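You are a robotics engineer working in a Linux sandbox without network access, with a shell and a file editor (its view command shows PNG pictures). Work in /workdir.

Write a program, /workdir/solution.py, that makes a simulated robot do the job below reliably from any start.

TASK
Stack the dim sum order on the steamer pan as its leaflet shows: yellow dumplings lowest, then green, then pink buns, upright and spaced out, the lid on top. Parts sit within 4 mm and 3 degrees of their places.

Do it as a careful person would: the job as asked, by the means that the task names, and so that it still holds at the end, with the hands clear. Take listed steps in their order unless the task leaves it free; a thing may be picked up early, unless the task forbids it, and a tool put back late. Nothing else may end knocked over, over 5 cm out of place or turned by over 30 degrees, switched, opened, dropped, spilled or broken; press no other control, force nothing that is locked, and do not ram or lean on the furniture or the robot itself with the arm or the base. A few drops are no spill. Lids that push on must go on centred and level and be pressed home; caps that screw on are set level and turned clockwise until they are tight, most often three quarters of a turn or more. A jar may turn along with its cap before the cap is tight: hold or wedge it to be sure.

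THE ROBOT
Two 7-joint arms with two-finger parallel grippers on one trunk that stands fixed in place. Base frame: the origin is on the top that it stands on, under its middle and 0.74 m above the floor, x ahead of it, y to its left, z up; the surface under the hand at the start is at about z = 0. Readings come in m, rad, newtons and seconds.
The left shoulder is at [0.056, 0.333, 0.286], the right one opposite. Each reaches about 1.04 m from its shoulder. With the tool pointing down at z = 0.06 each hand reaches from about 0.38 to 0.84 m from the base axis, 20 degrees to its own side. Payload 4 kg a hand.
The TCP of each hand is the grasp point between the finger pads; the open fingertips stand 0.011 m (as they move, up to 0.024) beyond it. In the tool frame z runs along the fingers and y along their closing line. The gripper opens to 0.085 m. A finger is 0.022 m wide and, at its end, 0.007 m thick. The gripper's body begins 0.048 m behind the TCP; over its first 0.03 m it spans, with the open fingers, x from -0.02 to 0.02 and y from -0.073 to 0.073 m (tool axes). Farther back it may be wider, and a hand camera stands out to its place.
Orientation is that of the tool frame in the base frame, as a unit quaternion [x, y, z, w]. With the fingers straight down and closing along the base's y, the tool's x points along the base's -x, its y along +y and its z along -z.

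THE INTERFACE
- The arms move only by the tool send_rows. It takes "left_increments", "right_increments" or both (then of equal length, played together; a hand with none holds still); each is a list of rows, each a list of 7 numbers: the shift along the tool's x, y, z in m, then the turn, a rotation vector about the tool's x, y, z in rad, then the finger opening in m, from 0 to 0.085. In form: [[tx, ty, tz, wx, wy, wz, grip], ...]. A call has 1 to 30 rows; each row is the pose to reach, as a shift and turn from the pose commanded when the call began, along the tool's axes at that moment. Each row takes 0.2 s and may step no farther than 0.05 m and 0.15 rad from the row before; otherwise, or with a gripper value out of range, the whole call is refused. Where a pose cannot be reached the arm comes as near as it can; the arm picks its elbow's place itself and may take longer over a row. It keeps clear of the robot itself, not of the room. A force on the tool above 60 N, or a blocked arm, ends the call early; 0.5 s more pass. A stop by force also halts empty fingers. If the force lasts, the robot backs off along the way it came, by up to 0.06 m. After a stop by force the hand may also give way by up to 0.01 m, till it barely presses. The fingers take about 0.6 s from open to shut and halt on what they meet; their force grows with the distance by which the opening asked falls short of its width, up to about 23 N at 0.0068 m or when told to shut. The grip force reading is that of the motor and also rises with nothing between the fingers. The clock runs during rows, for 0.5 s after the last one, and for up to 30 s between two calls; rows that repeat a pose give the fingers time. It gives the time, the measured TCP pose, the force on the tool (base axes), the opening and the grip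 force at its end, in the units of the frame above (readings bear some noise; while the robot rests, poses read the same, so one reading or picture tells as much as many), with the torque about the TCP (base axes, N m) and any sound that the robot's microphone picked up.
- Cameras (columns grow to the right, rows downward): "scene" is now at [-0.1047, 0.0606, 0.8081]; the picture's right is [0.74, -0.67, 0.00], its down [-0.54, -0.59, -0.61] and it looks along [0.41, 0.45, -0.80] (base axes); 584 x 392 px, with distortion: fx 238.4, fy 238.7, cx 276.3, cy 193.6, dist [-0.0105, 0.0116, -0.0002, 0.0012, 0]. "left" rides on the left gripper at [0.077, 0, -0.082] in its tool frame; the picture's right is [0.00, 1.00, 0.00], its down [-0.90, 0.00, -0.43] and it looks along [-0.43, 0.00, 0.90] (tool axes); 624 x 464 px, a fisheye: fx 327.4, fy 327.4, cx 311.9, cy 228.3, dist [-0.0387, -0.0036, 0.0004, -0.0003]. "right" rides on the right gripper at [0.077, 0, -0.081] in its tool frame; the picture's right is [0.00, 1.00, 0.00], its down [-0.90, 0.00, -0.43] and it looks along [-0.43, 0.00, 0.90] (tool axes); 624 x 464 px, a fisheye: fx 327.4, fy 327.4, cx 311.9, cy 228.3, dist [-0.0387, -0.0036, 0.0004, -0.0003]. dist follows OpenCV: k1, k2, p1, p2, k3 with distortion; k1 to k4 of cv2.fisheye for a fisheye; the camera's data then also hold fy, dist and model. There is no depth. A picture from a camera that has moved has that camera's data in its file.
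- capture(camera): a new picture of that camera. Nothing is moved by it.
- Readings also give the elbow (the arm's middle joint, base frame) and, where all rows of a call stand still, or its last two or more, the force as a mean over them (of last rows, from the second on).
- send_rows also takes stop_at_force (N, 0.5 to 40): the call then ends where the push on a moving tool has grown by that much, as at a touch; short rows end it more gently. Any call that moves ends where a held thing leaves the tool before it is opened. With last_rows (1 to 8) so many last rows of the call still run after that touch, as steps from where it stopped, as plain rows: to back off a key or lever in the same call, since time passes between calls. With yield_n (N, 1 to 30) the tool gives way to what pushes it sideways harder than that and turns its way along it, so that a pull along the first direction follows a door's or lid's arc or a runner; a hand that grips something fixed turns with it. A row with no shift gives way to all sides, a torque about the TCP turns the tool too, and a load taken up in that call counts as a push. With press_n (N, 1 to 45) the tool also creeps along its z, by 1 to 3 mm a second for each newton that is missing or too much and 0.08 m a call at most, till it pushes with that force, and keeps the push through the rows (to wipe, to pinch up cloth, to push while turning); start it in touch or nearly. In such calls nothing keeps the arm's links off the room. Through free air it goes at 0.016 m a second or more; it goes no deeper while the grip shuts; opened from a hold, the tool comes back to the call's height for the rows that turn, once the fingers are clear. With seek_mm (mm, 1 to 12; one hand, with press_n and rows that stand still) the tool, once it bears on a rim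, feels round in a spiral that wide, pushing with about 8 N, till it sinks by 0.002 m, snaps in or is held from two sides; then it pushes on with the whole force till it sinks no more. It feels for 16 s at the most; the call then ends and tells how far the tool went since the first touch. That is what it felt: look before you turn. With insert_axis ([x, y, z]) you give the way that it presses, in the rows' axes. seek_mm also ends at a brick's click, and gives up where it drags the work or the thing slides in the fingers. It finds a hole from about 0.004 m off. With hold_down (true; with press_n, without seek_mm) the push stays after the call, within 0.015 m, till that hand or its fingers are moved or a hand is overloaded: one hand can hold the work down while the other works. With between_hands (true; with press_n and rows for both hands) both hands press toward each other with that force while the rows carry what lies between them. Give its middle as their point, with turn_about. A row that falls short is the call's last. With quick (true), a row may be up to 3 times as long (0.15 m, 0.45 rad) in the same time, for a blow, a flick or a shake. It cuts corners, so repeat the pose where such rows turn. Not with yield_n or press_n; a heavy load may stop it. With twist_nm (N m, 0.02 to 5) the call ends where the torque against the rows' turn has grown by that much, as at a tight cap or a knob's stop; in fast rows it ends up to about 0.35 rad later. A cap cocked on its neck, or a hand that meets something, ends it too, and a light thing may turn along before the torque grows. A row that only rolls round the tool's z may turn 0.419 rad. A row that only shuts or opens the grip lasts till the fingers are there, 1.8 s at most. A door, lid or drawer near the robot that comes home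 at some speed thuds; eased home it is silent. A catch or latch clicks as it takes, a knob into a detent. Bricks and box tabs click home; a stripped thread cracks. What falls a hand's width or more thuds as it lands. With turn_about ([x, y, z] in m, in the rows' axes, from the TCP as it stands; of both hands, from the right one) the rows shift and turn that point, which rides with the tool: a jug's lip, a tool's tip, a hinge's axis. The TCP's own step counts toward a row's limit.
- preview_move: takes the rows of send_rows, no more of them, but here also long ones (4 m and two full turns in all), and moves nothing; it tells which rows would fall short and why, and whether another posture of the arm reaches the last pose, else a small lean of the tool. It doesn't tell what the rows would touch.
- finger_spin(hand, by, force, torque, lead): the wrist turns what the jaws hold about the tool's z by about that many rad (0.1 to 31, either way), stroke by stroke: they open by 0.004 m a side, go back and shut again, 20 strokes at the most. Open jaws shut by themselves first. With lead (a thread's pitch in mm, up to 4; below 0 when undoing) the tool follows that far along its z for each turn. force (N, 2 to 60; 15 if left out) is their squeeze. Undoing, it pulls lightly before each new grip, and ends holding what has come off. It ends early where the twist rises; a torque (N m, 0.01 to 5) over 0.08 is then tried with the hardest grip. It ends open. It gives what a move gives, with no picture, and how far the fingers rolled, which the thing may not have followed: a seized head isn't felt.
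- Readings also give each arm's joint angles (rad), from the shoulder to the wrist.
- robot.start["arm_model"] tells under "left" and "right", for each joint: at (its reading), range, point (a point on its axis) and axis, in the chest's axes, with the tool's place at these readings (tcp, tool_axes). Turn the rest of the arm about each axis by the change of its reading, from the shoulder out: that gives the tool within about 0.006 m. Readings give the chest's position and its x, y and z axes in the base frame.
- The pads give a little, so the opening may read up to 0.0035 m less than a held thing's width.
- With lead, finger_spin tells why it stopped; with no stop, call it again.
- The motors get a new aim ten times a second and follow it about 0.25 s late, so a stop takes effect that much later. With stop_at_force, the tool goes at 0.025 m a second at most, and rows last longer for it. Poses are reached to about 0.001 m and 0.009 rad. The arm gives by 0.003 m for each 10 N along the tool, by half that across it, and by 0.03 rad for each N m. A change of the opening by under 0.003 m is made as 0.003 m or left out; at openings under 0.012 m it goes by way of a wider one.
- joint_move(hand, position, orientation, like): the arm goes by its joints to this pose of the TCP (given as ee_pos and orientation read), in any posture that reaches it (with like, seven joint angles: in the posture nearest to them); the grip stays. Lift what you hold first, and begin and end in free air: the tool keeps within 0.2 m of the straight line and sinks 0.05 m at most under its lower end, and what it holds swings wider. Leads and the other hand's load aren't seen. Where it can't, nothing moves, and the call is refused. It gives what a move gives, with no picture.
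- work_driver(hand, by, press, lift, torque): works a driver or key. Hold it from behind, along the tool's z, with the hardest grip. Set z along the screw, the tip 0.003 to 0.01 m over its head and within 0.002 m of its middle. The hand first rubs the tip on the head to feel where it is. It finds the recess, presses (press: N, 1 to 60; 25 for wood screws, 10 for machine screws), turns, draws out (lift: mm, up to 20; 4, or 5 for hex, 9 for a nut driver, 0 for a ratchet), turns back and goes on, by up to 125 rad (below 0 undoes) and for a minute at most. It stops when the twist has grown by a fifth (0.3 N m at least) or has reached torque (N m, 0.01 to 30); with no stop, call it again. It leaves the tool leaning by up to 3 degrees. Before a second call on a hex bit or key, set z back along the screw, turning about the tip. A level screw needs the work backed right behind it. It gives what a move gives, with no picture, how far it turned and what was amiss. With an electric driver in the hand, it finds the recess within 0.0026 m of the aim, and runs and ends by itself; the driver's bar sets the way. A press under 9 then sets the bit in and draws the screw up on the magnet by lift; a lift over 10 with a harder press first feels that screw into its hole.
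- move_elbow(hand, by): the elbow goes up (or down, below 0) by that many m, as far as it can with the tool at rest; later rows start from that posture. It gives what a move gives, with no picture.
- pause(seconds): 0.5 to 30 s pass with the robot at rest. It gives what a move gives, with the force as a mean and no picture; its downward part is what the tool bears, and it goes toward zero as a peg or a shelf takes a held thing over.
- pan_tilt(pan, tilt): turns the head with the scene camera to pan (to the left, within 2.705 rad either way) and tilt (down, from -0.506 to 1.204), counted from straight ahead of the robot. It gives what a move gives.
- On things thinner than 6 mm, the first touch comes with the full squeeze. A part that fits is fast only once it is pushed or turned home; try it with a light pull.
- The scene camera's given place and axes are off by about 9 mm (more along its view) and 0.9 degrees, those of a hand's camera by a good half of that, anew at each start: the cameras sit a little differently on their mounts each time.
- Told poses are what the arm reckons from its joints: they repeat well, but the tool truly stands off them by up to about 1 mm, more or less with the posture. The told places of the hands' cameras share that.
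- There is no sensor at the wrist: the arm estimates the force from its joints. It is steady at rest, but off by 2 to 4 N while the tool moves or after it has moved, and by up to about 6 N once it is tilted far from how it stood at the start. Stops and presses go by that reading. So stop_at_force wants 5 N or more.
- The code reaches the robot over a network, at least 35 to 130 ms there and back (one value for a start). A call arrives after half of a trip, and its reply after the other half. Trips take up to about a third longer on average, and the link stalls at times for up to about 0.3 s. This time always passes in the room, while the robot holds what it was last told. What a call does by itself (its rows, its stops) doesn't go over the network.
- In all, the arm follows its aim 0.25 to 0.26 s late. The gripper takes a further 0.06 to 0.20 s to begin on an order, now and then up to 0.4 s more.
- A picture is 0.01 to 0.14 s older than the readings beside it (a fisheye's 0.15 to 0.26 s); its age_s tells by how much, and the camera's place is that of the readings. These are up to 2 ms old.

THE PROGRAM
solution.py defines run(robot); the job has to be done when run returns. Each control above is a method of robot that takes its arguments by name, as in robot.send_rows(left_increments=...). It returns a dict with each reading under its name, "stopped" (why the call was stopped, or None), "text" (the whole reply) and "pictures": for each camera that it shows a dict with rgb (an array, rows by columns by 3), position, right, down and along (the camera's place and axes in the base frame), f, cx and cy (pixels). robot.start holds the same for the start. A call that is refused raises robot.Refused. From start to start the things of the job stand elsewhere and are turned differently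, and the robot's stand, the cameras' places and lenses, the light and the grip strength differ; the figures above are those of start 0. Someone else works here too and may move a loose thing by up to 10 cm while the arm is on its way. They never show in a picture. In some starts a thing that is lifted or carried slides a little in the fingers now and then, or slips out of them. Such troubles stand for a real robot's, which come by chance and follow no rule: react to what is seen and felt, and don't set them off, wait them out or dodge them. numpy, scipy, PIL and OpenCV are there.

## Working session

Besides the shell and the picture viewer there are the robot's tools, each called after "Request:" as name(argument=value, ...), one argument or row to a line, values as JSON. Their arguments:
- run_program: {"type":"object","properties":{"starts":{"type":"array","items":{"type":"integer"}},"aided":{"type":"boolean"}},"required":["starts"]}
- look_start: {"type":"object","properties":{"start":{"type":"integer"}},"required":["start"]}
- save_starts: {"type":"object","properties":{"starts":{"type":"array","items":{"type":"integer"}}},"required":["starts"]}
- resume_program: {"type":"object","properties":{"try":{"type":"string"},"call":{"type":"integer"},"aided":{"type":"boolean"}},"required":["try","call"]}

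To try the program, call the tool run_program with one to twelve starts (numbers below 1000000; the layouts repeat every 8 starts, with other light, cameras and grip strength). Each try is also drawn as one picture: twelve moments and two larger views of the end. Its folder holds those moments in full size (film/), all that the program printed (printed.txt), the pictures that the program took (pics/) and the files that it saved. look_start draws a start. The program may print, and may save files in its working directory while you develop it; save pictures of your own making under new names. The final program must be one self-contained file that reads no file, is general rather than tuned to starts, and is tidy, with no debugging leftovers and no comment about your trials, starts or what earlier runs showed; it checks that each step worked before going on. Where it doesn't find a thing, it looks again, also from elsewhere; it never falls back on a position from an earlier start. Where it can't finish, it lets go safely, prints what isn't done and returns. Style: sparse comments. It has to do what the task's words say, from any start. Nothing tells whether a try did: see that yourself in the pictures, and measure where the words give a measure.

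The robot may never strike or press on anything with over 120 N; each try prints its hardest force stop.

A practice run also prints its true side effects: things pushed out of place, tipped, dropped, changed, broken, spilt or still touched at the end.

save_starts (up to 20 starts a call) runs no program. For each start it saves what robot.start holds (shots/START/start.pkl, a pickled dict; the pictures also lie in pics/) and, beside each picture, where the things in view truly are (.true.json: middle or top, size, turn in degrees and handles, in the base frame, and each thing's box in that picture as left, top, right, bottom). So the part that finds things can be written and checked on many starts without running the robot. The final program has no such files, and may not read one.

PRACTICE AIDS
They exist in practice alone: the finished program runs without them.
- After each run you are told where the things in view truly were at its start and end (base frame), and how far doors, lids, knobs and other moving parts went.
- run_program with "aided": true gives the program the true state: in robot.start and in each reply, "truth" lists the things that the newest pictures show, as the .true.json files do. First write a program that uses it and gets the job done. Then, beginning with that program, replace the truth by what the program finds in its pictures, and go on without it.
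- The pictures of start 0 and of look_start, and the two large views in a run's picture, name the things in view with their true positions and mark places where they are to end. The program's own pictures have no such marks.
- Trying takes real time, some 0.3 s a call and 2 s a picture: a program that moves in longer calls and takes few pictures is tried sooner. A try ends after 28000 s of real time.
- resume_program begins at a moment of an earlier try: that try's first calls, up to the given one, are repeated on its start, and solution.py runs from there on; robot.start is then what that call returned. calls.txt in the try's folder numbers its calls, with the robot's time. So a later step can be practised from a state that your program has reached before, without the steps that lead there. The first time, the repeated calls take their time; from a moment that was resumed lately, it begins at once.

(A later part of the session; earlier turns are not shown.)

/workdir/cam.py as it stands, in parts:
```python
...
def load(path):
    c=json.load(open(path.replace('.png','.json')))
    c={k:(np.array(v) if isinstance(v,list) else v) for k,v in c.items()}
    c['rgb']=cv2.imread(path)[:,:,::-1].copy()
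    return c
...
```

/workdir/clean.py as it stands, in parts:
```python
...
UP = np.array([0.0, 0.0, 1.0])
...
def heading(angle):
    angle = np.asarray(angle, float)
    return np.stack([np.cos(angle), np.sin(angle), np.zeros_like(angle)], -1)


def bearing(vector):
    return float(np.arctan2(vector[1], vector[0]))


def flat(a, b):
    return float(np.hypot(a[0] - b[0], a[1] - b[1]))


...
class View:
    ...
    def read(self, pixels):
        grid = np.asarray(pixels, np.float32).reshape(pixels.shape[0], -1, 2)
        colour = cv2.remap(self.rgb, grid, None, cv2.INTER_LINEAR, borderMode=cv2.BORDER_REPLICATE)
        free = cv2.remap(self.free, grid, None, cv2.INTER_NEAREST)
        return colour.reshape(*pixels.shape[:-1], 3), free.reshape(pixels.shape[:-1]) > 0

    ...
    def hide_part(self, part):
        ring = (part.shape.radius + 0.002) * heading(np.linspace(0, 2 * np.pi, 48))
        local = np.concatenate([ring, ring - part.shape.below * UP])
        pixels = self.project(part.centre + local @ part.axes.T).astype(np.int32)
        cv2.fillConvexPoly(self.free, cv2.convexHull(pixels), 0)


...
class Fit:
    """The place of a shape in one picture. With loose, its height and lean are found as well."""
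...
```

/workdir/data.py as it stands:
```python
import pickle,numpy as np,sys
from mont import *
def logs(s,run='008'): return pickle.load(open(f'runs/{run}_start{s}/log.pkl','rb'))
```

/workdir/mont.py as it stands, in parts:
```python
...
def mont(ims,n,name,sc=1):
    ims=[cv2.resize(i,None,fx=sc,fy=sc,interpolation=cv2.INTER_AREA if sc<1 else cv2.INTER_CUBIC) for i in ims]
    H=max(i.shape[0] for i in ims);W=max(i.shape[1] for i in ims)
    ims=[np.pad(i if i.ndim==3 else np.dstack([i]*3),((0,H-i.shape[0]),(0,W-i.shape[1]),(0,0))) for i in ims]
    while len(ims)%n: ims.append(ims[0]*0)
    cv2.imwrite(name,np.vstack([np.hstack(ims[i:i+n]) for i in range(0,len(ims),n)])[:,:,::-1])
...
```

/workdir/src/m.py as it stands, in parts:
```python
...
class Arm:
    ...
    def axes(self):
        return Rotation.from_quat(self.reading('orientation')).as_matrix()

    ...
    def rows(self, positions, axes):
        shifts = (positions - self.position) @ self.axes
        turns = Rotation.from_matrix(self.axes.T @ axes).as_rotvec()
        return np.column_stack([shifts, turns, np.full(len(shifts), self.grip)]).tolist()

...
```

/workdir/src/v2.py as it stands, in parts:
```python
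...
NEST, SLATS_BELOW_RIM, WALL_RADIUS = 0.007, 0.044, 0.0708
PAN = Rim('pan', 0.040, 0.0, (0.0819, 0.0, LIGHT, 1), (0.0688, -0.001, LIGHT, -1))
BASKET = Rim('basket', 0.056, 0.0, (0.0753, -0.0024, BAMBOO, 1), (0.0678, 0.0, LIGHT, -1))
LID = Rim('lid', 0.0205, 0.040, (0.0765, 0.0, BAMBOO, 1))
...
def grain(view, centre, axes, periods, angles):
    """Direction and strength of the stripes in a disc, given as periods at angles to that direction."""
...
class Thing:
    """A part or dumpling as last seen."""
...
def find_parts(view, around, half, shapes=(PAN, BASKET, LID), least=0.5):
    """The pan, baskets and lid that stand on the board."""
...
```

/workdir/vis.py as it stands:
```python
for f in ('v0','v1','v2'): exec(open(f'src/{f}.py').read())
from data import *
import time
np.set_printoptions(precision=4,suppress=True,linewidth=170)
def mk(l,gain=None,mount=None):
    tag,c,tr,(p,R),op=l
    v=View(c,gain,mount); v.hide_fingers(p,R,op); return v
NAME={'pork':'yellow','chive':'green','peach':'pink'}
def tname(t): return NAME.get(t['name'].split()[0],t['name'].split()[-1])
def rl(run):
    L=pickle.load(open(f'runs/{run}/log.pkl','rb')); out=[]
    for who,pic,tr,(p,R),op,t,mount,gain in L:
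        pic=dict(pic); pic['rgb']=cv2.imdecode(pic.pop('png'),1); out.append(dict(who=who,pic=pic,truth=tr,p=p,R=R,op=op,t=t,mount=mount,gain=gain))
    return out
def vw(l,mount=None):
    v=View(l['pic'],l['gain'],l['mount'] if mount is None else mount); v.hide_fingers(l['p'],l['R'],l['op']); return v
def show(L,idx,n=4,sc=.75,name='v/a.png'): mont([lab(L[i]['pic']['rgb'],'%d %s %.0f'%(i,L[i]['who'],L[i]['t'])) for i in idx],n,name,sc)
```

Request:
run_program(
  starts=[8,10,39,47,48,49,50,51,52,54],
  aided=true,
)

```text
start 8: the program ran to its end; ended at 557 s after 448 calls; force stops 0; side effects: none; picture: runs/021_start8/film.png
truly, at the start (base frame, m): dim sum basket middle [0.548, 0.223, 0.04], turned 82.0 degrees; pork dumpling middle [0.657, 0.729, 0.03], turned 82.0 degrees; pork dumpling middle [0.606, 0.811, 0.03], turned 132.0 degrees; pork dumpling middle [0.544, 0.82, 0.03], turned -178.0 degrees; pork dumpling middle [0.411, 0.764, 0.03], turned -128.0 degrees; dim sum basket middle [0.375, 0.238, 0.04], turned 82.0 degrees; chive dumpling middle [0.667, 0.803, 0.032], turned 82.0 degrees; chive dumpling middle [0.534, 0.747, 0.032], turned 132.0 degrees; chive dumpling middle [0.421, 0.837, 0.032], turned -178.0 degrees; dim sum basket middle [0.399, 0.411, 0.04], turned 82.0 degrees; peach bun middle [0.595, 0.738, 0.034], turned 82.0 degrees; peach bun middle [0.472, 0.755, 0.034], turned 132.0 degrees; peach bun middle [0.483, 0.828, 0.034], turned -178.0 degrees; dim sum lid middle [0.424, 0.614, 0.042], turned 82.0 degrees; staff t-shirt middle [0.261, 0.004, 0.044], its own corners (two of the hem, then the upper outer ends) [[0.356, -0.001, 0.004], [0.248, -0.014, 0.002], [0.359, 0.121, 0.012], [0.322, -0.065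, 0.001]], the middle of its top edge [0.156, 0.051, 0.005], 12% lying open; dim sum leaflet middle [0.221, 0.59, 0.133], turned 82.0 degrees
truly, at the end (base frame, m): dim sum basket middle [0.559, 0.504, 0.122], turned 81.0 degrees; dim sum basket middle [0.56, 0.504, 0.171], turned 83.0 degrees; dim sum basket middle [0.56, 0.502, 0.073], turned 81.0 degrees; dim sum lid middle [0.559, 0.503, 0.222], turned 83.0 degrees; steamer pan middle [0.56, 0.5, 0.032], turned 82.0 degrees; dim sum board middle [0.5, 0.508, 0.006], turned 82.0 degrees; dim sum leaflet middle [0.221, 0.59, 0.133], turned 82.0 degrees
The order is stacked.
end t 557.3 calls 338 pics 106 elbow 0.103

start 10: the program ran to its end; ended at 518 s after 403 calls; force stops 0; side effects: none; picture: runs/021_start10/film.png
truly, at the start (base frame, m): dim sum basket middle [0.581, 0.152, 0.04], turned 78.0 degrees; pork dumpling middle [0.725, 0.649, 0.03], turned 78.0 degrees; pork dumpling middle [0.68, 0.734, 0.03], turned 128.0 degrees; pork dumpling middle [0.619, 0.747, 0.03], turned 178.0 degrees; pork dumpling middle [0.482, 0.701, 0.03], turned -132.0 degrees; dim sum basket middle [0.409, 0.179, 0.04], turned 78.0 degrees; chive dumpling middle [0.74, 0.721, 0.032], turned 78.0 degrees; chive dumpling middle [0.604, 0.675, 0.032], turned 128.0 degrees; chive dumpling middle [0.498, 0.773, 0.032], turned 178.0 degrees; dim sum basket middle [0.445, 0.35, 0.04], turned 78.0 degrees; peach bun middle [0.664, 0.662, 0.034], turned 78.0 degrees; peach bun middle [0.543, 0.688, 0.034], turned 128.0 degrees; peach bun middle [0.558, 0.76, 0.034], turned 178.0 degrees; dim sum lid middle [0.485, 0.551, 0.042], turned 78.0 degrees; folded staff t-shirt middle [0.388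, -0.334, 0.029], turned 79.0 degrees; folded staff t-shirt middle [0.395, -0.329, 0.01], turned 77.0 degrees
truly, at the end (base frame, m): dim sum basket middle [0.612, 0.429, 0.122], turned 77.0 degrees; dim sum basket middle [0.613, 0.43, 0.171], turned 78.0 degrees; dim sum basket middle [0.611, 0.428, 0.073], turned 75.0 degrees; dim sum lid middle [0.612, 0.428, 0.222], turned 78.0 degrees; steamer pan middle [0.612, 0.427, 0.032], turned 78.0 degrees; dim sum board middle [0.553, 0.439, 0.006], turned 78.0 degrees
The order is stacked.
end t 518.5 calls 303 pics 95 elbow 0.115

start 39: the program ran to its end; ended at 483 s after 369 calls; force stops 0; side effects: none; picture: runs/021_start39/film.png
truly, at the start (base frame, m): dim sum basket middle [0.269, -0.226, 0.04], turned 35.0 degrees; pork dumpling middle [0.713, 0.04, 0.03], turned 35.0 degrees; pork dumpling middle [0.738, 0.133, 0.03], turned 85.0 degrees; pork dumpling middle [0.703, 0.184, 0.03], turned 135.0 degrees; pork dumpling middle [0.571, 0.243, 0.03], turned -175.0 degrees; dim sum basket middle [0.161, -0.089, 0.04], turned 35.0 degrees; chive dumpling middle [0.774, 0.082, 0.032], turned 35.0 degrees; chive dumpling middle [0.642, 0.141, 0.032], turned 85.0 degrees; chive dumpling middle [0.632, 0.285, 0.032], turned 135.0 degrees; dim sum basket middle [0.304, 0.011, 0.04], turned 35.0 degrees; peach bun middle [0.677, 0.09, 0.034], turned 35.0 degrees; peach bun middle [0.606, 0.192, 0.034], turned 85.0 degrees; peach bun middle [0.667, 0.234, 0.034], turned 135.0 degrees; dim sum lid middle [0.471, 0.131, 0.042], turned 35.0 degrees; dim sum leaflet middle [0.338, 0.308, 0.133], turned 37.0 degrees; steamer pan middle [0.479, -0.046, 0.032], turned 35.0 degrees
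truly, at the end (base frame, m): dim sum basket middle [0.479, -0.045, 0.122], turned 33.0 degrees; dim sum basket middle [0.478, -0.045, 0.171], turned 35.0 degrees; dim sum basket middle [0.48, -0.046, 0.073], turned 35.0 degrees; dim sum lid middle [0.478, -0.045, 0.222], turned 36.0 degrees; steamer pan middle [0.479, -0.046, 0.032], turned 35.0 degrees; dim sum board middle [0.444, 0.003, 0.006], turned 35.0 degrees
The order is stacked.
end t 482.9 calls 276 pics 88 elbow 0.248

start 47: the program ran to its end; ended at 502 s after 402 calls; force stops 0; side effects: none; picture: runs/021_start47/film.png
truly, at the start (base frame, m): dim sum basket middle [0.269, -0.226, 0.04], turned 35.0 degrees; pork dumpling middle [0.713, 0.04, 0.03], turned 35.0 degrees; pork dumpling middle [0.738, 0.133, 0.03], turned 85.0 degrees; pork dumpling middle [0.703, 0.184, 0.03], turned 135.0 degrees; pork dumpling middle [0.571, 0.243, 0.03], turned -175.0 degrees; dim sum basket middle [0.161, -0.089, 0.04], turned 35.0 degrees; chive dumpling middle [0.774, 0.082, 0.032], turned 35.0 degrees; chive dumpling middle [0.642, 0.141, 0.032], turned 85.0 degrees; chive dumpling middle [0.632, 0.285, 0.032], turned 135.0 degrees; dim sum basket middle [0.304, 0.011, 0.04], turned 35.0 degrees; peach bun middle [0.677, 0.09, 0.034], turned 35.0 degrees; peach bun middle [0.606, 0.192, 0.034], turned 85.0 degrees; peach bun middle [0.667, 0.234, 0.034], turned 135.0 degrees; dim sum lid middle [0.471, 0.131, 0.042], turned 35.0 degrees; dim sum leaflet middle [0.338, 0.308, 0.133], turned 37.0 degrees; dim sum tray middle [0.672, 0.162, 0.018], turned 35.0 degrees
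truly, at the end (base frame, m): dim sum basket middle [0.481, -0.046, 0.122], turned 34.0 degrees; dim sum basket middle [0.481, -0.046, 0.171], turned 34.0 degrees; dim sum basket middle [0.48, -0.047, 0.073], turned 34.0 degrees; dim sum lid middle [0.48, -0.046, 0.222], turned 34.0 degrees; steamer pan middle [0.479, -0.046, 0.032], turned 35.0 degrees; dim sum board middle [0.444, 0.003, 0.006], turned 35.0 degrees
The order is stacked.
end t 502.0 calls 303 pics 98 elbow 0.116

start 48: the program ran to its end; ended at 515 s after 385 calls; force stops 0; side effects: none; picture: runs/021_start48/film.png
truly, at the start (base frame, m): dim sum basket middle [0.548, 0.223, 0.04], turned 82.0 degrees; pork dumpling middle [0.657, 0.729, 0.03], turned 82.0 degrees; pork dumpling middle [0.606, 0.811, 0.03], turned 132.0 degrees; pork dumpling middle [0.545, 0.82, 0.03], turned -178.0 degrees; pork dumpling middle [0.411, 0.764, 0.03], turned -128.0 degrees; dim sum basket middle [0.375, 0.238, 0.04], turned 82.0 degrees; chive dumpling middle [0.667, 0.802, 0.032], turned 82.0 degrees; chive dumpling middle [0.534, 0.746, 0.032], turned 132.0 degrees; chive dumpling middle [0.422, 0.837, 0.032], turned -178.0 degrees; dim sum basket middle [0.399, 0.411, 0.04], turned 82.0 degrees; peach bun middle [0.596, 0.738, 0.034], turned 82.0 degrees; peach bun middle [0.473, 0.755, 0.034], turned 132.0 degrees; peach bun middle [0.483, 0.828, 0.034], turned -178.0 degrees; dim sum lid middle [0.425, 0.614, 0.042], turned 82.0 degrees; staff t-shirt middle [0.261, 0.004, 0.044], its own corners (two of the hem, then the upper outer ends) [[0.356, -0.001, 0.004], [0.248, -0.014, 0.002], [0.359, 0.12, 0.012], [0.321, -0.065, 0.001]], the middle of its top edge [0.156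, 0.051, 0.005], 12% lying open; dim sum leaflet middle [0.221, 0.59, 0.133], turned 82.0 degrees
truly, at the end (base frame, m): dim sum basket middle [0.561, 0.498, 0.122], turned 82.0 degrees; dim sum basket middle [0.561, 0.5, 0.171], turned 82.0 degrees; dim sum basket middle [0.561, 0.5, 0.073], turned 81.0 degrees; dim sum lid middle [0.561, 0.501, 0.222], turned 83.0 degrees; steamer pan middle [0.56, 0.499, 0.032], turned 82.0 degrees; dim sum board middle [0.501, 0.508, 0.006], turned 82.0 degrees; dim sum leaflet middle [0.221, 0.59, 0.133], turned 82.0 degrees
The order is stacked.
end t 515.0 calls 292 pics 89 elbow 0.118

start 49: the program ran to its end; ended at 299 s after 229 calls; force stops 0; side effects: none; picture: runs/021_start49/film.png
truly, at the start (base frame, m): dim sum basket middle [0.23, -0.228, 0.04], turned 33.0 degrees; pork dumpling middle [0.681, 0.025, 0.03], turned 33.0 degrees; pork dumpling middle [0.708, 0.118, 0.03], turned 83.0 degrees; pork dumpling middle [0.674, 0.169, 0.03], turned 133.0 degrees; pork dumpling middle [0.544, 0.232, 0.03], turned -177.0 degrees; dim sum basket middle [0.125, -0.088, 0.04], turned 33.0 degrees; chive dumpling middle [0.742, 0.066, 0.032], turned 33.0 degrees; chive dumpling middle [0.612, 0.129, 0.032], turned 83.0 degrees; chive dumpling middle [0.606, 0.273, 0.032], turned 133.0 degrees; dim sum basket middle [0.271, 0.008, 0.04], turned 33.0 degrees; peach bun middle [0.646, 0.077, 0.034], turned 33.0 degrees; peach bun middle [0.578, 0.18, 0.034], turned 83.0 degrees; peach bun middle [0.64, 0.221, 0.034], turned 133.0 degrees; dim sum lid middle [0.441, 0.123, 0.042], turned 33.0 degrees; dim sum leaflet middle [0.338, 0.31, 0.133], turned 37.0 degrees; steamer pan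 middle [0.444, -0.054, 0.032], turned 33.0 degrees
truly, at the end (base frame, m): dim sum basket middle [0.228, -0.225, 0.04], turned 31.0 degrees; pork dumpling middle [0.476, -0.06, 0.071], turned 32.0 degrees; pork dumpling middle [0.436, -0.088, 0.071], turned -20.0 degrees; pork dumpling middle [0.45, -0.022, 0.071], turned 119.0 degrees; pork dumpling middle [0.409, -0.048, 0.071], turned -130.0 degrees; dim sum basket middle [0.125, -0.088, 0.04], turned 33.0 degrees; chive dumpling middle [0.742, 0.066, 0.032], turned 33.0 degrees; chive dumpling middle [0.612, 0.129, 0.032], turned 83.0 degrees; chive dumpling middle [0.606, 0.273, 0.032], turned 133.0 degrees; dim sum basket middle [0.444, -0.055, 0.073], turned 33.0 degrees; peach bun middle [0.646, 0.077, 0.034], turned 33.0 degrees; peach bun middle [0.578, 0.18, 0.034], turned 83.0 degrees; peach bun middle [0.64, 0.221, 0.034], turned 133.0 degrees; dim sum lid middle [0.441, 0.123, 0.042], turned 33.0 degrees; steamer pan middle [0.444, -0.054, 0.032], turned 33.0 degrees; dim sum board middle [0.411, -0.004, 0.006], turned 33.0 degrees
Not done: basket 2 and all above it (the basket does not sit in its place).
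end t 298.7 calls 166 pics 61 elbow 0.087

start 50: the program ran to its end; ended at 479 s after 386 calls; force stops 0; side effects: none; picture: runs/021_start50/film.png
truly, at the start (base frame, m): dim sum basket middle [0.581, 0.152, 0.04], turned 78.0 degrees; pork dumpling middle [0.725, 0.649, 0.03], turned 78.0 degrees; pork dumpling middle [0.68, 0.734, 0.03], turned 128.0 degrees; pork dumpling middle [0.619, 0.747, 0.03], turned 178.0 degrees; pork dumpling middle [0.482, 0.701, 0.03], turned -132.0 degrees; dim sum basket middle [0.409, 0.179, 0.04], turned 78.0 degrees; chive dumpling middle [0.74, 0.721, 0.032], turned 78.0 degrees; chive dumpling middle [0.604, 0.675, 0.032], turned 128.0 degrees; chive dumpling middle [0.498, 0.773, 0.032], turned 178.0 degrees; dim sum basket middle [0.445, 0.35, 0.04], turned 78.0 degrees; peach bun middle [0.664, 0.662, 0.034], turned 78.0 degrees; peach bun middle [0.543, 0.688, 0.034], turned 128.0 degrees; peach bun middle [0.558, 0.76, 0.034], turned 178.0 degrees; dim sum lid middle [0.485, 0.551, 0.042], turned 78.0 degrees; folded staff t-shirt middle [0.388, -0.334, 0.029], turned 79.0 degrees; folded staff t-shirt middle [0.395, -0.329, 0.01], turned 77.0 degrees
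truly, at the end (base frame, m): dim sum basket middle [0.612, 0.428, 0.122], turned 77.0 degrees; dim sum basket middle [0.611, 0.428, 0.171], turned 77.0 degrees; dim sum basket middle [0.612, 0.428, 0.073], turned 78.0 degrees; dim sum lid middle [0.612, 0.426, 0.222], turned 78.0 degrees; steamer pan middle [0.612, 0.427, 0.032], turned 78.0 degrees; dim sum board middle [0.553, 0.439, 0.006], turned 78.0 degrees
The order is stacked.
end t 479.2 calls 293 pics 90 elbow 0.102

start 51: the program ran to its end; ended at 524 s after 394 calls; force stops 0; side effects: none; picture: runs/021_start51/film.png
truly, at the start (base frame, m): dim sum basket middle [0.574, 0.185, 0.04], turned 80.0 degrees; pork dumpling middle [0.702, 0.686, 0.03], turned 80.0 degrees; pork dumpling middle [0.655, 0.77, 0.03], turned 130.0 degrees; pork dumpling middle [0.594, 0.781, 0.03], turned 180.0 degrees; pork dumpling middle [0.458, 0.731, 0.03], turned -130.0 degrees; dim sum basket middle [0.401, 0.207, 0.04], turned 80.0 degrees; chive dumpling middle [0.716, 0.759, 0.032], turned 80.0 degrees; chive dumpling middle [0.58, 0.709, 0.032], turned 130.0 degrees; chive dumpling middle [0.472, 0.803, 0.032], turned 180.0 degrees; dim sum basket middle [0.432, 0.379, 0.04], turned 80.0 degrees; peach bun middle [0.641, 0.697, 0.034], turned 80.0 degrees; peach bun middle [0.519, 0.72, 0.034], turned 130.0 degrees; peach bun middle [0.533, 0.792, 0.034], turned 180.0 degrees; dim sum lid middle [0.466, 0.581, 0.042], turned 80.0 degrees; staff t-shirt middle [0.278, -0.023, 0.044], its own corners (two of the hem, then the upper outer ends) [[0.372, -0.031, 0.004], [0.264, -0.04, 0.002], [0.38, 0.09, 0.012], [0.336, -0.094, 0.001]], the middle of its top edge [0.175, 0.029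, 0.005], 12% lying open; dim sum leaflet middle [0.248, 0.59, 0.133], turned 79.0 degrees
truly, at the end (base frame, m): dim sum basket middle [0.597, 0.462, 0.122], turned 79.0 degrees; dim sum basket middle [0.597, 0.461, 0.171], turned 80.0 degrees; dim sum basket middle [0.596, 0.461, 0.073], turned 79.0 degrees; dim sum lid middle [0.596, 0.462, 0.222], turned 80.0 degrees; steamer pan middle [0.596, 0.461, 0.032], turned 80.0 degrees; dim sum board middle [0.537, 0.471, 0.006], turned 80.0 degrees
The order is stacked.
end t 523.6 calls 294 pics 94 elbow 0.117

start 52: the program ran to its end; ended at 468 s after 378 calls; force stops 0; side effects: none; picture: runs/021_start52/film.png
truly, at the start (base frame, m): dim sum basket middle [0.572, 0.184, 0.04], turned 78.0 degrees; pork dumpling middle [0.716, 0.681, 0.03], turned 78.0 degrees; pork dumpling middle [0.671, 0.766, 0.03], turned 128.0 degrees; pork dumpling middle [0.611, 0.779, 0.03], turned 178.0 degrees; pork dumpling middle [0.474, 0.733, 0.03], turned -132.0 degrees; dim sum basket middle [0.4, 0.211, 0.04], turned 78.0 degrees; chive dumpling middle [0.732, 0.753, 0.032], turned 78.0 degrees; chive dumpling middle [0.595, 0.707, 0.032], turned 128.0 degrees; chive dumpling middle [0.489, 0.805, 0.032], turned 178.0 degrees; dim sum basket middle [0.436, 0.382, 0.04], turned 78.0 degrees; peach bun middle [0.656, 0.694, 0.034], turned 78.0 degrees; peach bun middle [0.534, 0.72, 0.034], turned 128.0 degrees; peach bun middle [0.55, 0.792, 0.034], turned 178.0 degrees; dim sum lid middle [0.476, 0.583, 0.042], turned 78.0 degrees; staff t-shirt middle [0.27, -0.015, 0.044], its own corners (two of the hem, then the upper outer ends) [[0.364, -0.026, 0.004], [0.255, -0.031, 0.002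], [0.375, 0.095, 0.012], [0.325, -0.088, 0.001]], the middle of its top edge [0.168, 0.04, 0.005], 12% lying open; dim sum leaflet middle [0.259, 0.617, 0.133], turned 72.0 degrees
truly, at the end (base frame, m): dim sum basket middle [0.603, 0.46, 0.122], turned 76.0 degrees; dim sum basket middle [0.603, 0.461, 0.171], turned 78.0 degrees; dim sum basket middle [0.604, 0.459, 0.073], turned 77.0 degrees; dim sum lid middle [0.603, 0.46, 0.222], turned 77.0 degrees; steamer pan middle [0.603, 0.458, 0.032], turned 78.0 degrees; dim sum board middle [0.544, 0.471, 0.006], turned 78.0 degrees
The order is stacked.
end t 468.1 calls 287 pics 85 elbow 0.132

start 54: the program ran to its end; ended at 480 s after 377 calls; force stops 0; side effects: none; picture: runs/021_start54/film.png
truly, at the start (base frame, m): dim sum basket middle [0.6, 0.128, 0.04], turned 81.0 degrees; pork dumpling middle [0.717, 0.632, 0.03], turned 81.0 degrees; pork dumpling middle [0.668, 0.715, 0.03], turned 131.0 degrees; pork dumpling middle [0.606, 0.725, 0.03], turned -179.0 degrees; pork dumpling middle [0.472, 0.671, 0.03], turned -129.0 degrees; dim sum basket middle [0.426, 0.146, 0.04], turned 81.0 degrees; chive dumpling middle [0.729, 0.705, 0.032], turned 81.0 degrees; chive dumpling middle [0.595, 0.652, 0.032], turned 131.0 degrees; chive dumpling middle [0.484, 0.744, 0.032], turned -179.0 degrees; dim sum basket middle [0.454, 0.319, 0.04], turned 81.0 degrees; peach bun middle [0.656, 0.642, 0.034], turned 81.0 degrees; peach bun middle [0.533, 0.661, 0.034], turned 131.0 degrees; peach bun middle [0.545, 0.734, 0.034], turned -179.0 degrees; dim sum lid middle [0.483, 0.522, 0.042], turned 81.0 degrees; folded staff t-shirt middle [0.433, -0.367, 0.029],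 turned 82.0 degrees; folded staff t-shirt middle [0.439, -0.362, 0.01], turned 80.0 degrees
truly, at the end (base frame, m): dim sum basket middle [0.617, 0.404, 0.122], turned 80.0 degrees; dim sum basket middle [0.615, 0.405, 0.171], turned 81.0 degrees; dim sum basket middle [0.616, 0.403, 0.073], turned 83.0 degrees; dim sum lid middle [0.615, 0.404, 0.222], turned 80.0 degrees; steamer pan middle [0.616, 0.404, 0.032], turned 81.0 degrees; dim sum board middle [0.557, 0.414, 0.006], turned 81.0 degrees; dim sum leaflet middle [0.244, 0.366, 0.133], turned 85.0 degrees; folded staff t-shirt middle [0.433, -0.367, 0.029], turned 82.0 degrees
The order is stacked.
end t 479.6 calls 285 pics 89 elbow 0.127
```

```bash
cd /workdir && for s in 8 10 49; do echo == $s; cut -c1-190 runs/021_start$s/notes.txt | grep -v elbow; done
```

```text
== 8
  27.8 mount left [-3.3, 0.3, -12.2, -1.4, -5.1, -0.6] 13
  36.8 survey dir 82.2 pan [562.9, 500.2, 52.0] 14 pics 6
  63.5 STACKED basket [0.9, 1.0, 49.0] 0.2 true-est [-0.3, -1.2, -0.0] yaw 82.0 tilt 0
 183.6 filled yellow [1.9, 1.3, 1.3, 0.9] ['[0.6, 1.7, -0.0]', '[2.2, -0.3, -0.0]', '[1.2, 0.3, -0.0]', '[1.6, 0.3, -0.0]']
 218.1   loose basket ([-1.0, 2.0, -0.7], [2.1, -3.1], 81.3, 's0.89') true-est [0.9, -2.6, 3.3] yaw 82.0 tilt 2
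 251.4 STACKED basket [0.1, 1.5, 98.0] -1.0 true-est [0.0, 0.3, -0.0] yaw 81.0 tilt 0
 352.7 filled green [1.6, 0.7, 1.4] ['[1.1, -0.4, 0.5]', '[-0.8, -0.9, 0.5]', '[1.1, 0.2, 0.5]']
 378.8 STACKED basket [1.1, 1.5, 147.0] 0.7 true-est [0.1, -0.7, 0.0] yaw 83.0 tilt 0
 429.0    holds True true-est [1.6, 2.4, 0.3] yaw 163.0 tilt 0 op -1.2
 436.8 pink set from [580.0, 528.0, 155.0] tilt 0.20 sq 0.065 stray
 458.4 pink set from [580.0, 534.0, 155.0] tilt 0.30 sq 0.065 stray
 526.7 filled pink [0.8, 1.1, 1.5] ['[0.7, 0.5, 0.5]', '[0.8, -2.1, 0.5]', '[-1.3, -1.0, 0.5]']
 543.8   loose lid ([-1.4, -2.7, -0.2], [-0.1, -0.0], 82.2, 's1.00') true-est [1.3, 1.0, -0.3] yaw 83.0 tilt 0
 555.8 STACKED lid [-0.3, -1.4, 160.5] 0.9 true-est [0.6, 1.1, -0.0] yaw 83.0 tilt 0
== 10
  35.4 mount left [3.2, -8.4, -0.0, 8.0, 2.6, 4.3] 15
  35.4 survey dir 77.9 pan [611.2, 426.1, 52.0] 14 pics 5
  68.8 STACKED basket [1.2, 0.4, 49.0] -0.9 true-est [1.3, 1.4, -0.0] yaw 77.0 tilt 0
 187.3 filled yellow [0.7, 0.1, 1.3, 1.3] ['[0.1, -1.1, -0.0]', '[0.3, -0.7, -0.0]', '[-1.2, -0.5, -0.0]', '[-0.3, -1.9, -0.0]']
 196.7   loose basket ([-0.1, -1.8, -2.1], [-0.3, 2.3], 79.0, 's0.90') true-est [0.6, 1.3, 2.1] yaw 78.0 tilt 0
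 222.3   loose basket ([-0.7, -1.8, -2.2], [0.4, 2.4], 80.0, 's0.86') true-est [0.7, 1.3, 1.5] yaw 78.0 tilt 0
 235.2 STACKED basket [-0.3, 1.2, 98.0] -0.7 true-est [0.2, 0.1, -0.0] yaw 77.0 tilt 0
 324.9 green set from [635.0, 451.0, 106.0] tilt 0.14 sq 0.065 stray
 358.2 filled green [0.3, 0.8, 0.6] ['[-0.4, 0.7, 0.5]', '[-0.5, 1.5, 0.5]', '[0.1, 0.4, 0.5]']
 384.1 STACKED basket [1.0, 1.7, 147.0] -0.6 true-est [-0.2, 0.9, 0.0] yaw 78.0 tilt 0
 483.2 filled pink [0.2, 0.5, 1.4] ['[-0.7, 1.2, 0.5]', '[0.2, 1.0, 0.5]', '[1.8, -0.1, 0.5]']
 517.0 STACKED lid [0.1, -0.0, 160.5] -0.4 true-est [-0.1, 0.8, -0.0] yaw 78.0 tilt 0
== 49
  37.6 mount left [-4.0, -0.2, 13.9, -3.6, -4.0, 1.5] 14
  55.5 survey dir 33.5 pan [442.6, -54.2, 52.0] 14 pics 8
  73.8   loose basket ([-0.6, 0.5, -3.0], [0.9, -0.9], 34.3, 's0.81') true-est [0.6, -1.2, 1.6] yaw 33.0 tilt 0
  87.8 STACKED basket [0.6, -1.0, 49.0] -0.6 true-est [0.5, 0.2, -0.0] yaw 33.0 tilt 0
 205.3 filled yellow [1.0, 0.4, 0.6, 1.9] ['[-0.1, -0.5, -0.0]', '[-0.6, 0.2, -0.0]', '[-0.4, 0.7, -0.0]', '[-0.9, 1.9, -0.0]']
 215.4   loose basket None None
 218.3 pick failed basket
 226.7   loose basket None None
 229.6 pick failed basket
 237.9   loose basket None None
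 240.9 pick failed basket
 249.2   loose basket None None
 252.0 pick failed basket
 260.5   loose basket None None
 263.4 pick failed basket
 271.2   loose basket None None
 273.9 pick failed basket
 282.4   loose basket None None
 285.2 pick failed basket
 293.6   loose basket None None
 296.5 pick failed basket
```

```bash
cd /workdir && cat > t17.py <<'E'
exec(open('vis.py').read())
L=rl('021_start49')
idx=[i for i,l in enumerate(L) if 'pick_part' in l['who']]
print(idx)
for i in idx[:6]:
    l=L[i]; v=vw(l); t=min([t for t in l['truth'] if tname(t)=='basket'],key=lambda t:flat(t['centre'],l['p'])); c=np.array(t['centre'])+.028*UP
    for loose in (0,1):
        f=Fit(v,BASKET,c,(0.005,0.0025,0.0012),loose=loose); g=grain(v,f.centre-SLATS_BELOW_RIM*f.axes[:,2],f.axes,(0.016,0.008),(np.pi/2,np.pi/2))
        print(i,loose,'op',l['op'],'s %.2f v %.2f'%(f.support,f.visible),(f.centre-c)*1e3,np.round(g,3),t['yaw'],'toolyaw %.0f'%np.degrees(bearing(l['R'][:,0])))
show(L,idx[:4],2,.8)
E
python3 t17.py
```

```text
[9, 10, 38, 39, 41, 42, 44, 45, 47, 48, 50, 51, 53, 54, 56, 57, 59, 60]
9 0 op 0.0296 s 0.86 v 0.79 [0.3229 0.007  0.    ] [0.582 0.257 0.001] 33.0 toolyaw 38
9 1 op 0.0296 s 0.97 v 0.80 [0.3187 0.0992 0.1495] [0.59  0.255 0.001] 33.0 toolyaw 38
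10 0 op 0.0064 s 0.77 v 0.42 [0.0542 0.072  0.    ] [0.566 0.248 0.002] 32.0 toolyaw 37
10 1 op 0.0064 s 0.79 v 0.42 [-0.5315  0.919  -1.3924] [0.57  0.247 0.002] 32.0 toolyaw 37
38 0 op 0.0296 s 0.81 v 0.80 [-0.059  -0.5312  0.    ] [0.584 0.267 0.002] 33.0 toolyaw -37
38 1 op 0.0296 s 0.92 v 0.80 [-0.0214 -0.437   0.8582] [0.59  0.264 0.002] 33.0 toolyaw -37
39 0 op 0.0068 s 0.70 v 0.35 [ 0.0651 -0.4331  0.    ] [0.578 0.262 0.003] 33.0 toolyaw -38
39 1 op 0.0068 s 0.71 v 0.35 [-0.0138 -0.5494 -0.0391] [0.578 0.262 0.003] 33.0 toolyaw -38
41 0 op 0.03 s 0.77 v 0.80 [ 1.2333 -0.0795  0.    ] [0.578 0.273 0.001] 33.0 toolyaw -37
41 1 op 0.03 s 0.88 v 0.80 [ 1.2671 -0.0886  0.3239] [0.584 0.271 0.001] 33.0 toolyaw -37
42 0 op 0.0068 s 0.70 v 0.33 [ 1.0446 -0.7726  0.    ] [0.566 0.251 0.003] 32.0 toolyaw -37
42 1 op 0.0068 s 0.86 v 0.33 [ 0.1434 -1.8332 -1.9899] [0.576 0.243 0.003] 32.0 toolyaw -37
```

View /workdir/v/a.png

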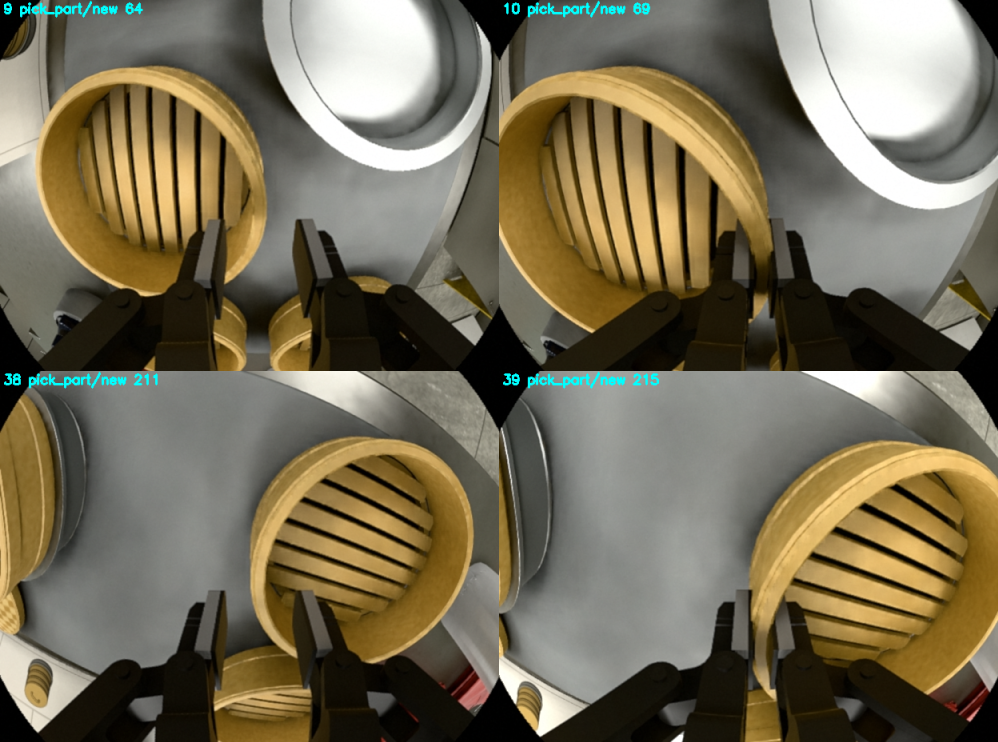

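```bash
cd /workdir && cat > t18.py <<'E'
exec(open('vis.py').read())
import sys
for run in sys.argv[1:]:
    L=pickle.load(open(f'runs/{run}/log.pkl','rb')); last={}; out=[]
    for who,pic,tr,(p,R),op,t,mount,gain in L:
        for u in tr or []:
            n=tname(u); z=u['centre'][2]
            k='pan' if n=='pan' else {73:'b1',122:'b2',171:'b3',222:'lid'}.get(round(z*1000)) if n in('basket','lid') else None
            if k and op>.02:
                s=(round(u['centre'][0]*1e3),round(u['centre'][1]*1e3),int(u['yaw']))
                if last.get(k)!=s: out.append('%s@%d(%s)%s'%(k,t,who.split('/')[0][:5]+'/'+who.split('/')[1][:7],','.join(map(str,s)))); last[k]=s
    print(run,'f %.0f cx %.0f'%(pic['f'],pic['cx']),' '.join(out))
E
python3 t18.py 021_start{8,10,39,47,48,50,51,52,54}; python3 - <<'E'
import pickle,glob,numpy as np
F=[]
for f in glob.glob('shots/*/start.pkl'):
    s=pickle.load(open(f,'rb'))['pictures']['left']; F.append([s['f'],s['cx'],s['cy']])
print(np.min(F,0),np.max(F,0))
E
grep -h "STACKED\|survey" runs/021_start{39,52,54}/notes.txt
```

```text
021_start8 f 327 cx 312 pan@14(look/tune_ca)560,500,82 b1@63(look/stack_p)561,501,82 b2@207(look/stack_p)560,504,80 b1@207(look/stack_p)560,502,81 b2@229(look/stack_p)560,500,83 b1@229(look/stack_p)560,501,81 b2@251(look/stack_p)559,504,81 b1@251(look/stack_p)560,502,81 b3@378(look/stack_p)560,504,83 lid@555(look/stack_p)559,503,83
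021_start10 f 327 cx 312 pan@20(look/tune_ca)612,427,78 b1@68(look/stack_p)614,428,77 b2@212(look/stack_p)613,427,78 b2@235(look/stack_p)612,429,77 b1@235(look/stack_p)611,428,75 b3@384(look/stack_p)613,430,78 lid@517(look/stack_p)612,428,78
021_start39 f 327 cx 312 pan@30(look/tune_ca)479,-46,35 b1@92(look/stack_p)480,-46,35 b2@235(look/stack_p)479,-45,33 b3@355(look/stack_p)478,-45,35 lid@481(look/stack_p)478,-45,36
021_start47 f 327 cx 312 pan@11(look/tune_ca)479,-46,35 b1@75(look/stack_p)480,-47,34 b2@217(look/stack_p)481,-46,34 b3@354(look/stack_p)481,-45,32 b3@377(look/stack_p)481,-46,34 lid@500(look/stack_p)480,-46,34
021_start48 f 327 cx 312 pan@12(look/tune_ca)560,499,82 b1@64(look/stack_p)561,500,81 b2@220(look/stack_p)561,501,81 b2@244(look/stack_p)561,498,82 b3@376(look/stack_p)561,500,82 lid@513(look/stack_p)561,501,83
021_start50 f 327 cx 312 pan@11(look/tune_ca)612,427,78 b1@61(look/stack_p)612,428,78 b2@211(look/stack_p)611,428,77 b3@327(look/stack_p)612,430,78 b2@349(look/stack_p)612,428,77 b3@349(look/stack_p)611,428,77 lid@477(look/stack_p)612,426,78
021_start51 f 327 cx 312 pan@14(look/tune_ca)596,461,80 b1@62(look/stack_p)596,461,79 b2@223(look/stack_p)597,462,79 b3@356(look/stack_p)597,461,80 lid@522(look/stack_p)596,462,80
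021_start52 f 327 cx 312 pan@14(look/tune_ca)603,458,78 b1@63(look/stack_p)604,459,77 b2@203(look/stack_p)603,460,76 b3@330(look/stack_p)603,461,78 lid@466(look/stack_p)603,460,77
021_start54 f 327 cx 312 pan@21(look/tune_ca)616,404,81 b1@70(look/stack_p)617,405,81 b2@216(look/stack_p)616,405,79 b2@240(look/stack_p)617,404,80 b1@240(look/stack_p)616,403,83 b3@357(look/stack_p)615,405,81 lid@478(look/stack_p)615,404,80
[327.4 311.9 228.3] [327.4 311.9 228.3]
  64.2 survey dir 35.0 pan [479.2, -45.2, 52.0] 14 pics 8
  92.8 STACKED basket [1.2, -0.3, 49.0] 0.3 true-est [-0.7, -0.4, -0.0] yaw 35.0 tilt 0
 235.2 STACKED basket [0.3, 0.7, 98.0] -1.4 true-est [-0.6, -1.0, -0.0] yaw 33.0 tilt 0
 355.1 STACKED basket [0.0, -0.1, 147.0] 0.0 true-est [-1.4, -0.2, 0.0] yaw 35.0 tilt 0
 481.3 STACKED lid [-0.0, 0.6, 160.5] 1.2 true-est [-1.4, -1.0, -0.0] yaw 36.0 tilt 0
  29.2 survey dir 77.9 pan [602.9, 458.3, 52.0] 14 pics 5
  63.0 STACKED basket [0.5, -0.2, 49.0] -0.7 true-est [0.4, 0.7, -0.0] yaw 77.0 tilt 0
 203.5 STACKED basket [0.5, 0.2, 98.0] -1.5 true-est [0.1, 0.6, -0.0] yaw 76.0 tilt 0
 330.5 STACKED basket [-0.3, 0.5, 147.0] 0.2 true-est [1.1, 0.3, 0.0] yaw 78.0 tilt 0
 466.6 STACKED lid [-0.1, -0.8, 160.5] -0.3 true-est [-0.2, 1.0, -0.0] yaw 77.0 tilt 0
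  35.2 survey dir 81.0 pan [615.7, 404.3, 52.0] 14 pics 5
  70.0 STACKED basket [1.0, 1.4, 49.0] -0.6 true-est [0.2, -0.7, -0.0] yaw 81.0 tilt 0
 240.0 STACKED basket [1.3, 0.1, 98.0] -0.5 true-est [0.4, -0.2, -0.0] yaw 80.0 tilt 0
 357.0 STACKED basket [-1.1, 0.5, 147.0] -0.1 true-est [0.7, 0.1, 0.0] yaw 81.0 tilt 0
 478.1 STACKED lid [-0.0, -0.0, 160.5] -0.6 true-est [-0.5, -0.1, -0.0] yaw 80.0 tilt 0
```

```bash
cd /workdir && cat > t19.py <<'E'
exec(open('vis.py').read())
import sys
for run in sys.argv[1:]:
    L=rl(run); rows={}
    for i,l in enumerate(L):
        if l['mount'] is None or not l['truth']: continue
        pan=[np.array(u['centre']) for u in l['truth'] if tname(u)=='pan']
        if pan: P=pan[0]
        w=l['who']
        if w.startswith('pick_part'):
            c=[u for u in l['truth'] if tname(u)=='basket' and flat(u['centre'],l['p'])<.08 and u['centre'][2]<.041]
            if not c: continue
            c=np.array(c[0]['centre'])+.028*UP; sh=BASKET; w='check' if l['op']>.02 else 'rest'
        else:
            if flat(l['p'],P)>.22: continue
            st=[u for u in l['truth'] if tname(u) in('basket','pan') and flat(u['centre'],P)<.01 and round(u['centre'][2]*1e3) in (32,73,122,171)]
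            if not st: continue
            u=max(st,key=lambda u:u['centre'][2]); sh=PAN if tname(u)=='pan' else BASKET; c=np.array(u['centre'])+(.02 if sh is PAN else .028)*UP
        v=vw(l)
        if w.startswith('carry'):
            h=[u for u in l['truth'] if tname(u) in('basket','lid') and flat(u['centre'],l['p'])<.08 and u['centre'][2]>.08]
            if h: v.hide_part(Thing(BASKET,np.array(h[0]['centre'])+.028*UP) if tname(h[0])=='basket' else Thing(LID,np.array(h[0]['centre'])-.0095*UP))
        f=Fit(v,sh,c)
        if f.support>.6 and f.visible>.3: rows.setdefault(w[:14],[]).append([*((f.centre-c)[:2]*1e3),*(((f.centre-c)@level_(l['R']))[:2]*1e3)]) if (level_:=lambda R:np.column_stack([heading(bearing(R[:,1])+np.pi/2),heading(bearing(R[:,1])),-UP])) else 0
    print(run)
    for w,r in rows.items():
        r=np.array(r)
        if len(r)>2: print('   %-14s %2d base %s +-%s tool %s +-%s'%(w,len(r),r[:,:2].mean(0).round(1),r[:,:2].std(0).round(1),r[:,2:].mean(0).round(1),r[:,2:].std(0).round(1)))
E
python3 t19.py 021_start{8,10,48,52,39}
```

```text
021_start8
   check           3 base [-0.3  0.5] +-[0.1 0.2] tool [-0.4 -0.4] +-[0.2 0.1]
   rest            3 base [-0.8  0.1] +-[0.3 0.4] tool [-0.9  0.1] +-[0.3 0.1]
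   carry_part/sta  5 base [-0.3  1.7] +-[0.5 0.8] tool [ 0.2 -1.6] +-[0.6 1. ]
   look/stack_par  5 base [0.1 0.4] +-[0.2 0.5] tool [-0.1 -0.4] +-[0.3 0.5]
   move_dumpling/ 18 base [-0.6 -0.3] +-[0.7 1.2] tool [-1.1 -0.2] +-[0.7 0.7]
   set_down/move_ 12 base [-0.7  0.1] +-[0.7 1. ] tool [-1.1 -0.7] +-[0.4 0.3]
   look/look_at_s 12 base [-0.4  0.1] +-[1.1 0.7] tool [-0.6 -0.9] +-[0.7 0.4]
021_start10
   check           3 base [-0.4 -0.5] +-[0.4 0.1] tool [-0.3  0.3] +-[0.4 0.4]
   rest            3 base [-0.5  0.3] +-[0.1 0.3] tool [-0.3 -0.1] +-[0.3 0.4]
   carry_part/sta  4 base [-0.1 -0.8] +-[0.5 0.9] tool [-0.7  0.2] +-[0.9 0.5]
   look/stack_par  4 base [-0.2 -0.8] +-[0.7 0.5] tool [0.6 0.8] +-[0.6 0.4]
   move_dumpling/ 14 base [-0.6  0.2] +-[0.3 0.6] tool [ 0.1 -0.3] +-[0.5 0.6]
   set_down/move_ 11 base [-0.7  0.2] +-[0.2 0.4] tool [-0.1 -0.3] +-[0.5 0.7]
   look/look_at_s 11 base [-0.7 -0. ] +-[0.6 0.5] tool [ 0.1 -0. ] +-[0.5 0.9]
021_start48
   check           3 base [-0.1  0.5] +-[0.2 0.4] tool [-0.1 -0.2] +-[0.4 0.5]
   rest            3 base [0.2 0.6] +-[0.4 0.3] tool [-0.2 -0.8] +-[0.  0.3]
   carry_part/sta  4 base [-0.   0.6] +-[0.4 0.4] tool [ 0.1 -0.4] +-[0.6 0.4]
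   look/stack_par  4 base [-0.1  0.9] +-[0.4 0.5] tool [-0.2 -0.8] +-[0.3 0.6]
   move_dumpling/ 10 base [-0.   0.7] +-[0.4 0.2] tool [ 0.  -0.4] +-[0.6 0.4]
   set_down/move_ 10 base [-0.2  0.6] +-[0.5 0.2] tool [-0.  -0.3] +-[0.7 0.3]
   look/look_at_s 10 base [-0.1  0.9] +-[0.3 0.3] tool [-0.  -0.5] +-[0.8 0.3]
021_start52
   check           3 base [-0.  -0.6] +-[0.3 0.3] tool [0.2 0.2] +-[0.4 0.6]
   rest            3 base [ 0.  -0.1] +-[0.3 0.5] tool [ 0.2 -0.2] +-[0.4 0.4]
   carry_part/sta  3 base [-0.1  0.2] +-[0.7 0.6] tool [-0.8 -0. ] +-[0.3 0.3]
   look/stack_par  3 base [-0.5 -0.5] +-[0.4 0.2] tool [-0.1  0.6] +-[0.6 0.2]
   move_dumpling/ 10 base [-0.7 -0. ] +-[0.4 0.5] tool [-0.5 -0.1] +-[0.4 0.7]
   set_down/move_ 10 base [-0.4 -0.1] +-[0.2 0.3] tool [-0.3  0. ] +-[0.4 0.3]
   look/look_at_s 10 base [-0.4 -0.3] +-[0.4 0.4] tool [-0.4 -0.1] +-[0.4 0.5]
021_start39
   check           3 base [1.1 0.1] +-[0.1 0.5] tool [ 0.5 -1.1] +-[0.  0.1]
   rest            3 base [ 1.2 -0.1] +-[0.2 0.1] tool [ 0.6 -0.9] +-[0.3 0.3]
   carry_part/sta  3 base [1.2 0.4] +-[0.3 0.4] tool [ 0.4 -0.4] +-[0.7 1.1]
   look/stack_par  3 base [0.9 0.5] +-[0.3 0.4] tool [-0.1 -1.1] +-[0.1 0.3]
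   move_dumpling/ 10 base [0.9 0.8] +-[0.5 0.5] tool [ 0.4 -0.9] +-[0.8 0.6]
   set_down/move_ 10 base [0.8 0.8] +-[0.3 0.5] tool [ 0.3 -0.9] +-[0.8 0.5]
   look/look_at_s 10 base [0.7 0.9] +-[0.4 0.4] tool [ 0.2 -0.8] +-[0.8 0.6]
```

```bash
cd /workdir && cat > t20.py <<'E'
exec(open('vis.py').read())
import sys
for run in sys.argv[1:]:
    L=rl(run)[:5]; P=[np.array(u['centre'])+.02*UP for l in L for u in l['truth'] if tname(u)=='pan'][0]
    m=pickle.load(open(f'runs/{run}/log.pkl','rb'))[-1][6]; o=[]
    for l in L:
        v=vw(l,m); f=Fit(v,PAN,P+[.001,.001,0],(0.005,0.0025,0.0012)); o.append('%s s%.2f v%.2f'%(((f.centre-P)[:2]*1e3).round(1),f.support,f.visible))
    print(run[9:],*o)
L=rl('021_start8'); m=L[-1]['mount']; ims=[]
for l in L[1:5]:
    v=vw(l,m); P=[np.array(u['centre'])+.02*UP for u in l['truth'] if tname(u)=='pan'][0]; f=[t for t in find_parts(v,v.position,.3) if t.shape is PAN]; im=l['pic']['rgb'].copy()
    for t in f:
        print((t.centre-P)*1e3,t.fit.support)
        for e in t.fit.edges: cv2.circle(im,(int(round(e[3])),int(round(e[4]))),1,(255,0,0) if e[7]==0 else (0,0,255),-1)
    ims.append(im)
mont(ims,2,'v/a.png',.8)
E
python3 t20.py 021_start{8,10,39,47,48,49,50,51,52,54}
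```

```text
8 [-0.6  0.5] s0.57 v1.00 [ 0.1 -1. ] s0.94 v1.00 [-0.7  0.2] s0.78 v1.00 [-0.8 -0. ] s0.87 v1.00 [ 0.7 -0. ] s0.95 v1.00
10 [-0.3 -1.7] s1.00 v1.00 [-0.2 -1.2] s1.00 v0.95 [ 0.2 -0.1] s0.96 v1.00 [-0.4 -0.3] s0.96 v1.00 [-0.8 -0.9] s1.00 v1.00
39 [0.7 0.5] s1.00 v1.00 [0.6 0.6] s1.00 v1.00 [0.7 0.7] s0.97 v1.00 [0.6 0.5] s0.95 v1.00 [0.6 0.6] s0.99 v1.00
47 [ 0.9 -0. ] s1.00 v1.00 [0.3 0.4] s0.94 v0.98 [0.7 0.8] s0.87 v1.00 [-0.1 -0.4] s0.95 v1.00 [0.5 0.3] s0.97 v1.00
48 [0.  0.6] s0.96 v1.00 [-0.2  0.5] s0.99 v1.00 [-0.1  0.6] s0.89 v1.00 [-0.1  0.9] s0.95 v1.00 [-0.2  0.6] s0.99 v1.00
49 [-0.2  0.2] s1.00 v1.00 [ 0.2 -0.2] s1.00 v0.97 [ 0.1 -0.1] s0.97 v1.00 [0.3 0.4] s0.99 v1.00 [0.1 0.1] s0.98 v0.92
50 [-1.4 -0. ] s1.00 v1.00 [-0.5 -0.7] s0.97 v1.00 [-0.6 -0.1] s0.97 v1.00 [-0.5 -1.5] s1.00 v1.00 [-0.7 -0.6] s1.00 v1.00
51 [-0.9 -0.5] s0.99 v1.00 [ 0.4 -0.2] s0.99 v1.00 [-0.  -0.1] s0.95 v1.00 [-0.1 -1. ] s0.82 v1.00 [ 0.1 -0.4] s0.97 v1.00
52 [-0.7  0.3] s0.98 v1.00 [0.3 0.1] s0.98 v1.00 [-0.1 -0.1] s1.00 v1.00 [-0.5 -0.5] s0.91 v1.00 [-0.1  0.3] s1.00 v1.00
54 [-0.1  0.7] s1.00 v1.00 [0.2 0.4] s0.99 v1.00 [-0.3  1. ] s0.84 v1.00 [-0.1  0.7] s1.00 v1.00 [-0.3  0.3] s1.00 v0.97
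[ 0.064  -1.0136  0.    ] 0.9375
[-0.6749  0.2205  0.    ] 0.7791666666666667
[-0.7618 -0.004   0.    ] 0.8708333333333333
[ 0.7012 -0.0211  0.    ] 0.9541666666666667
```

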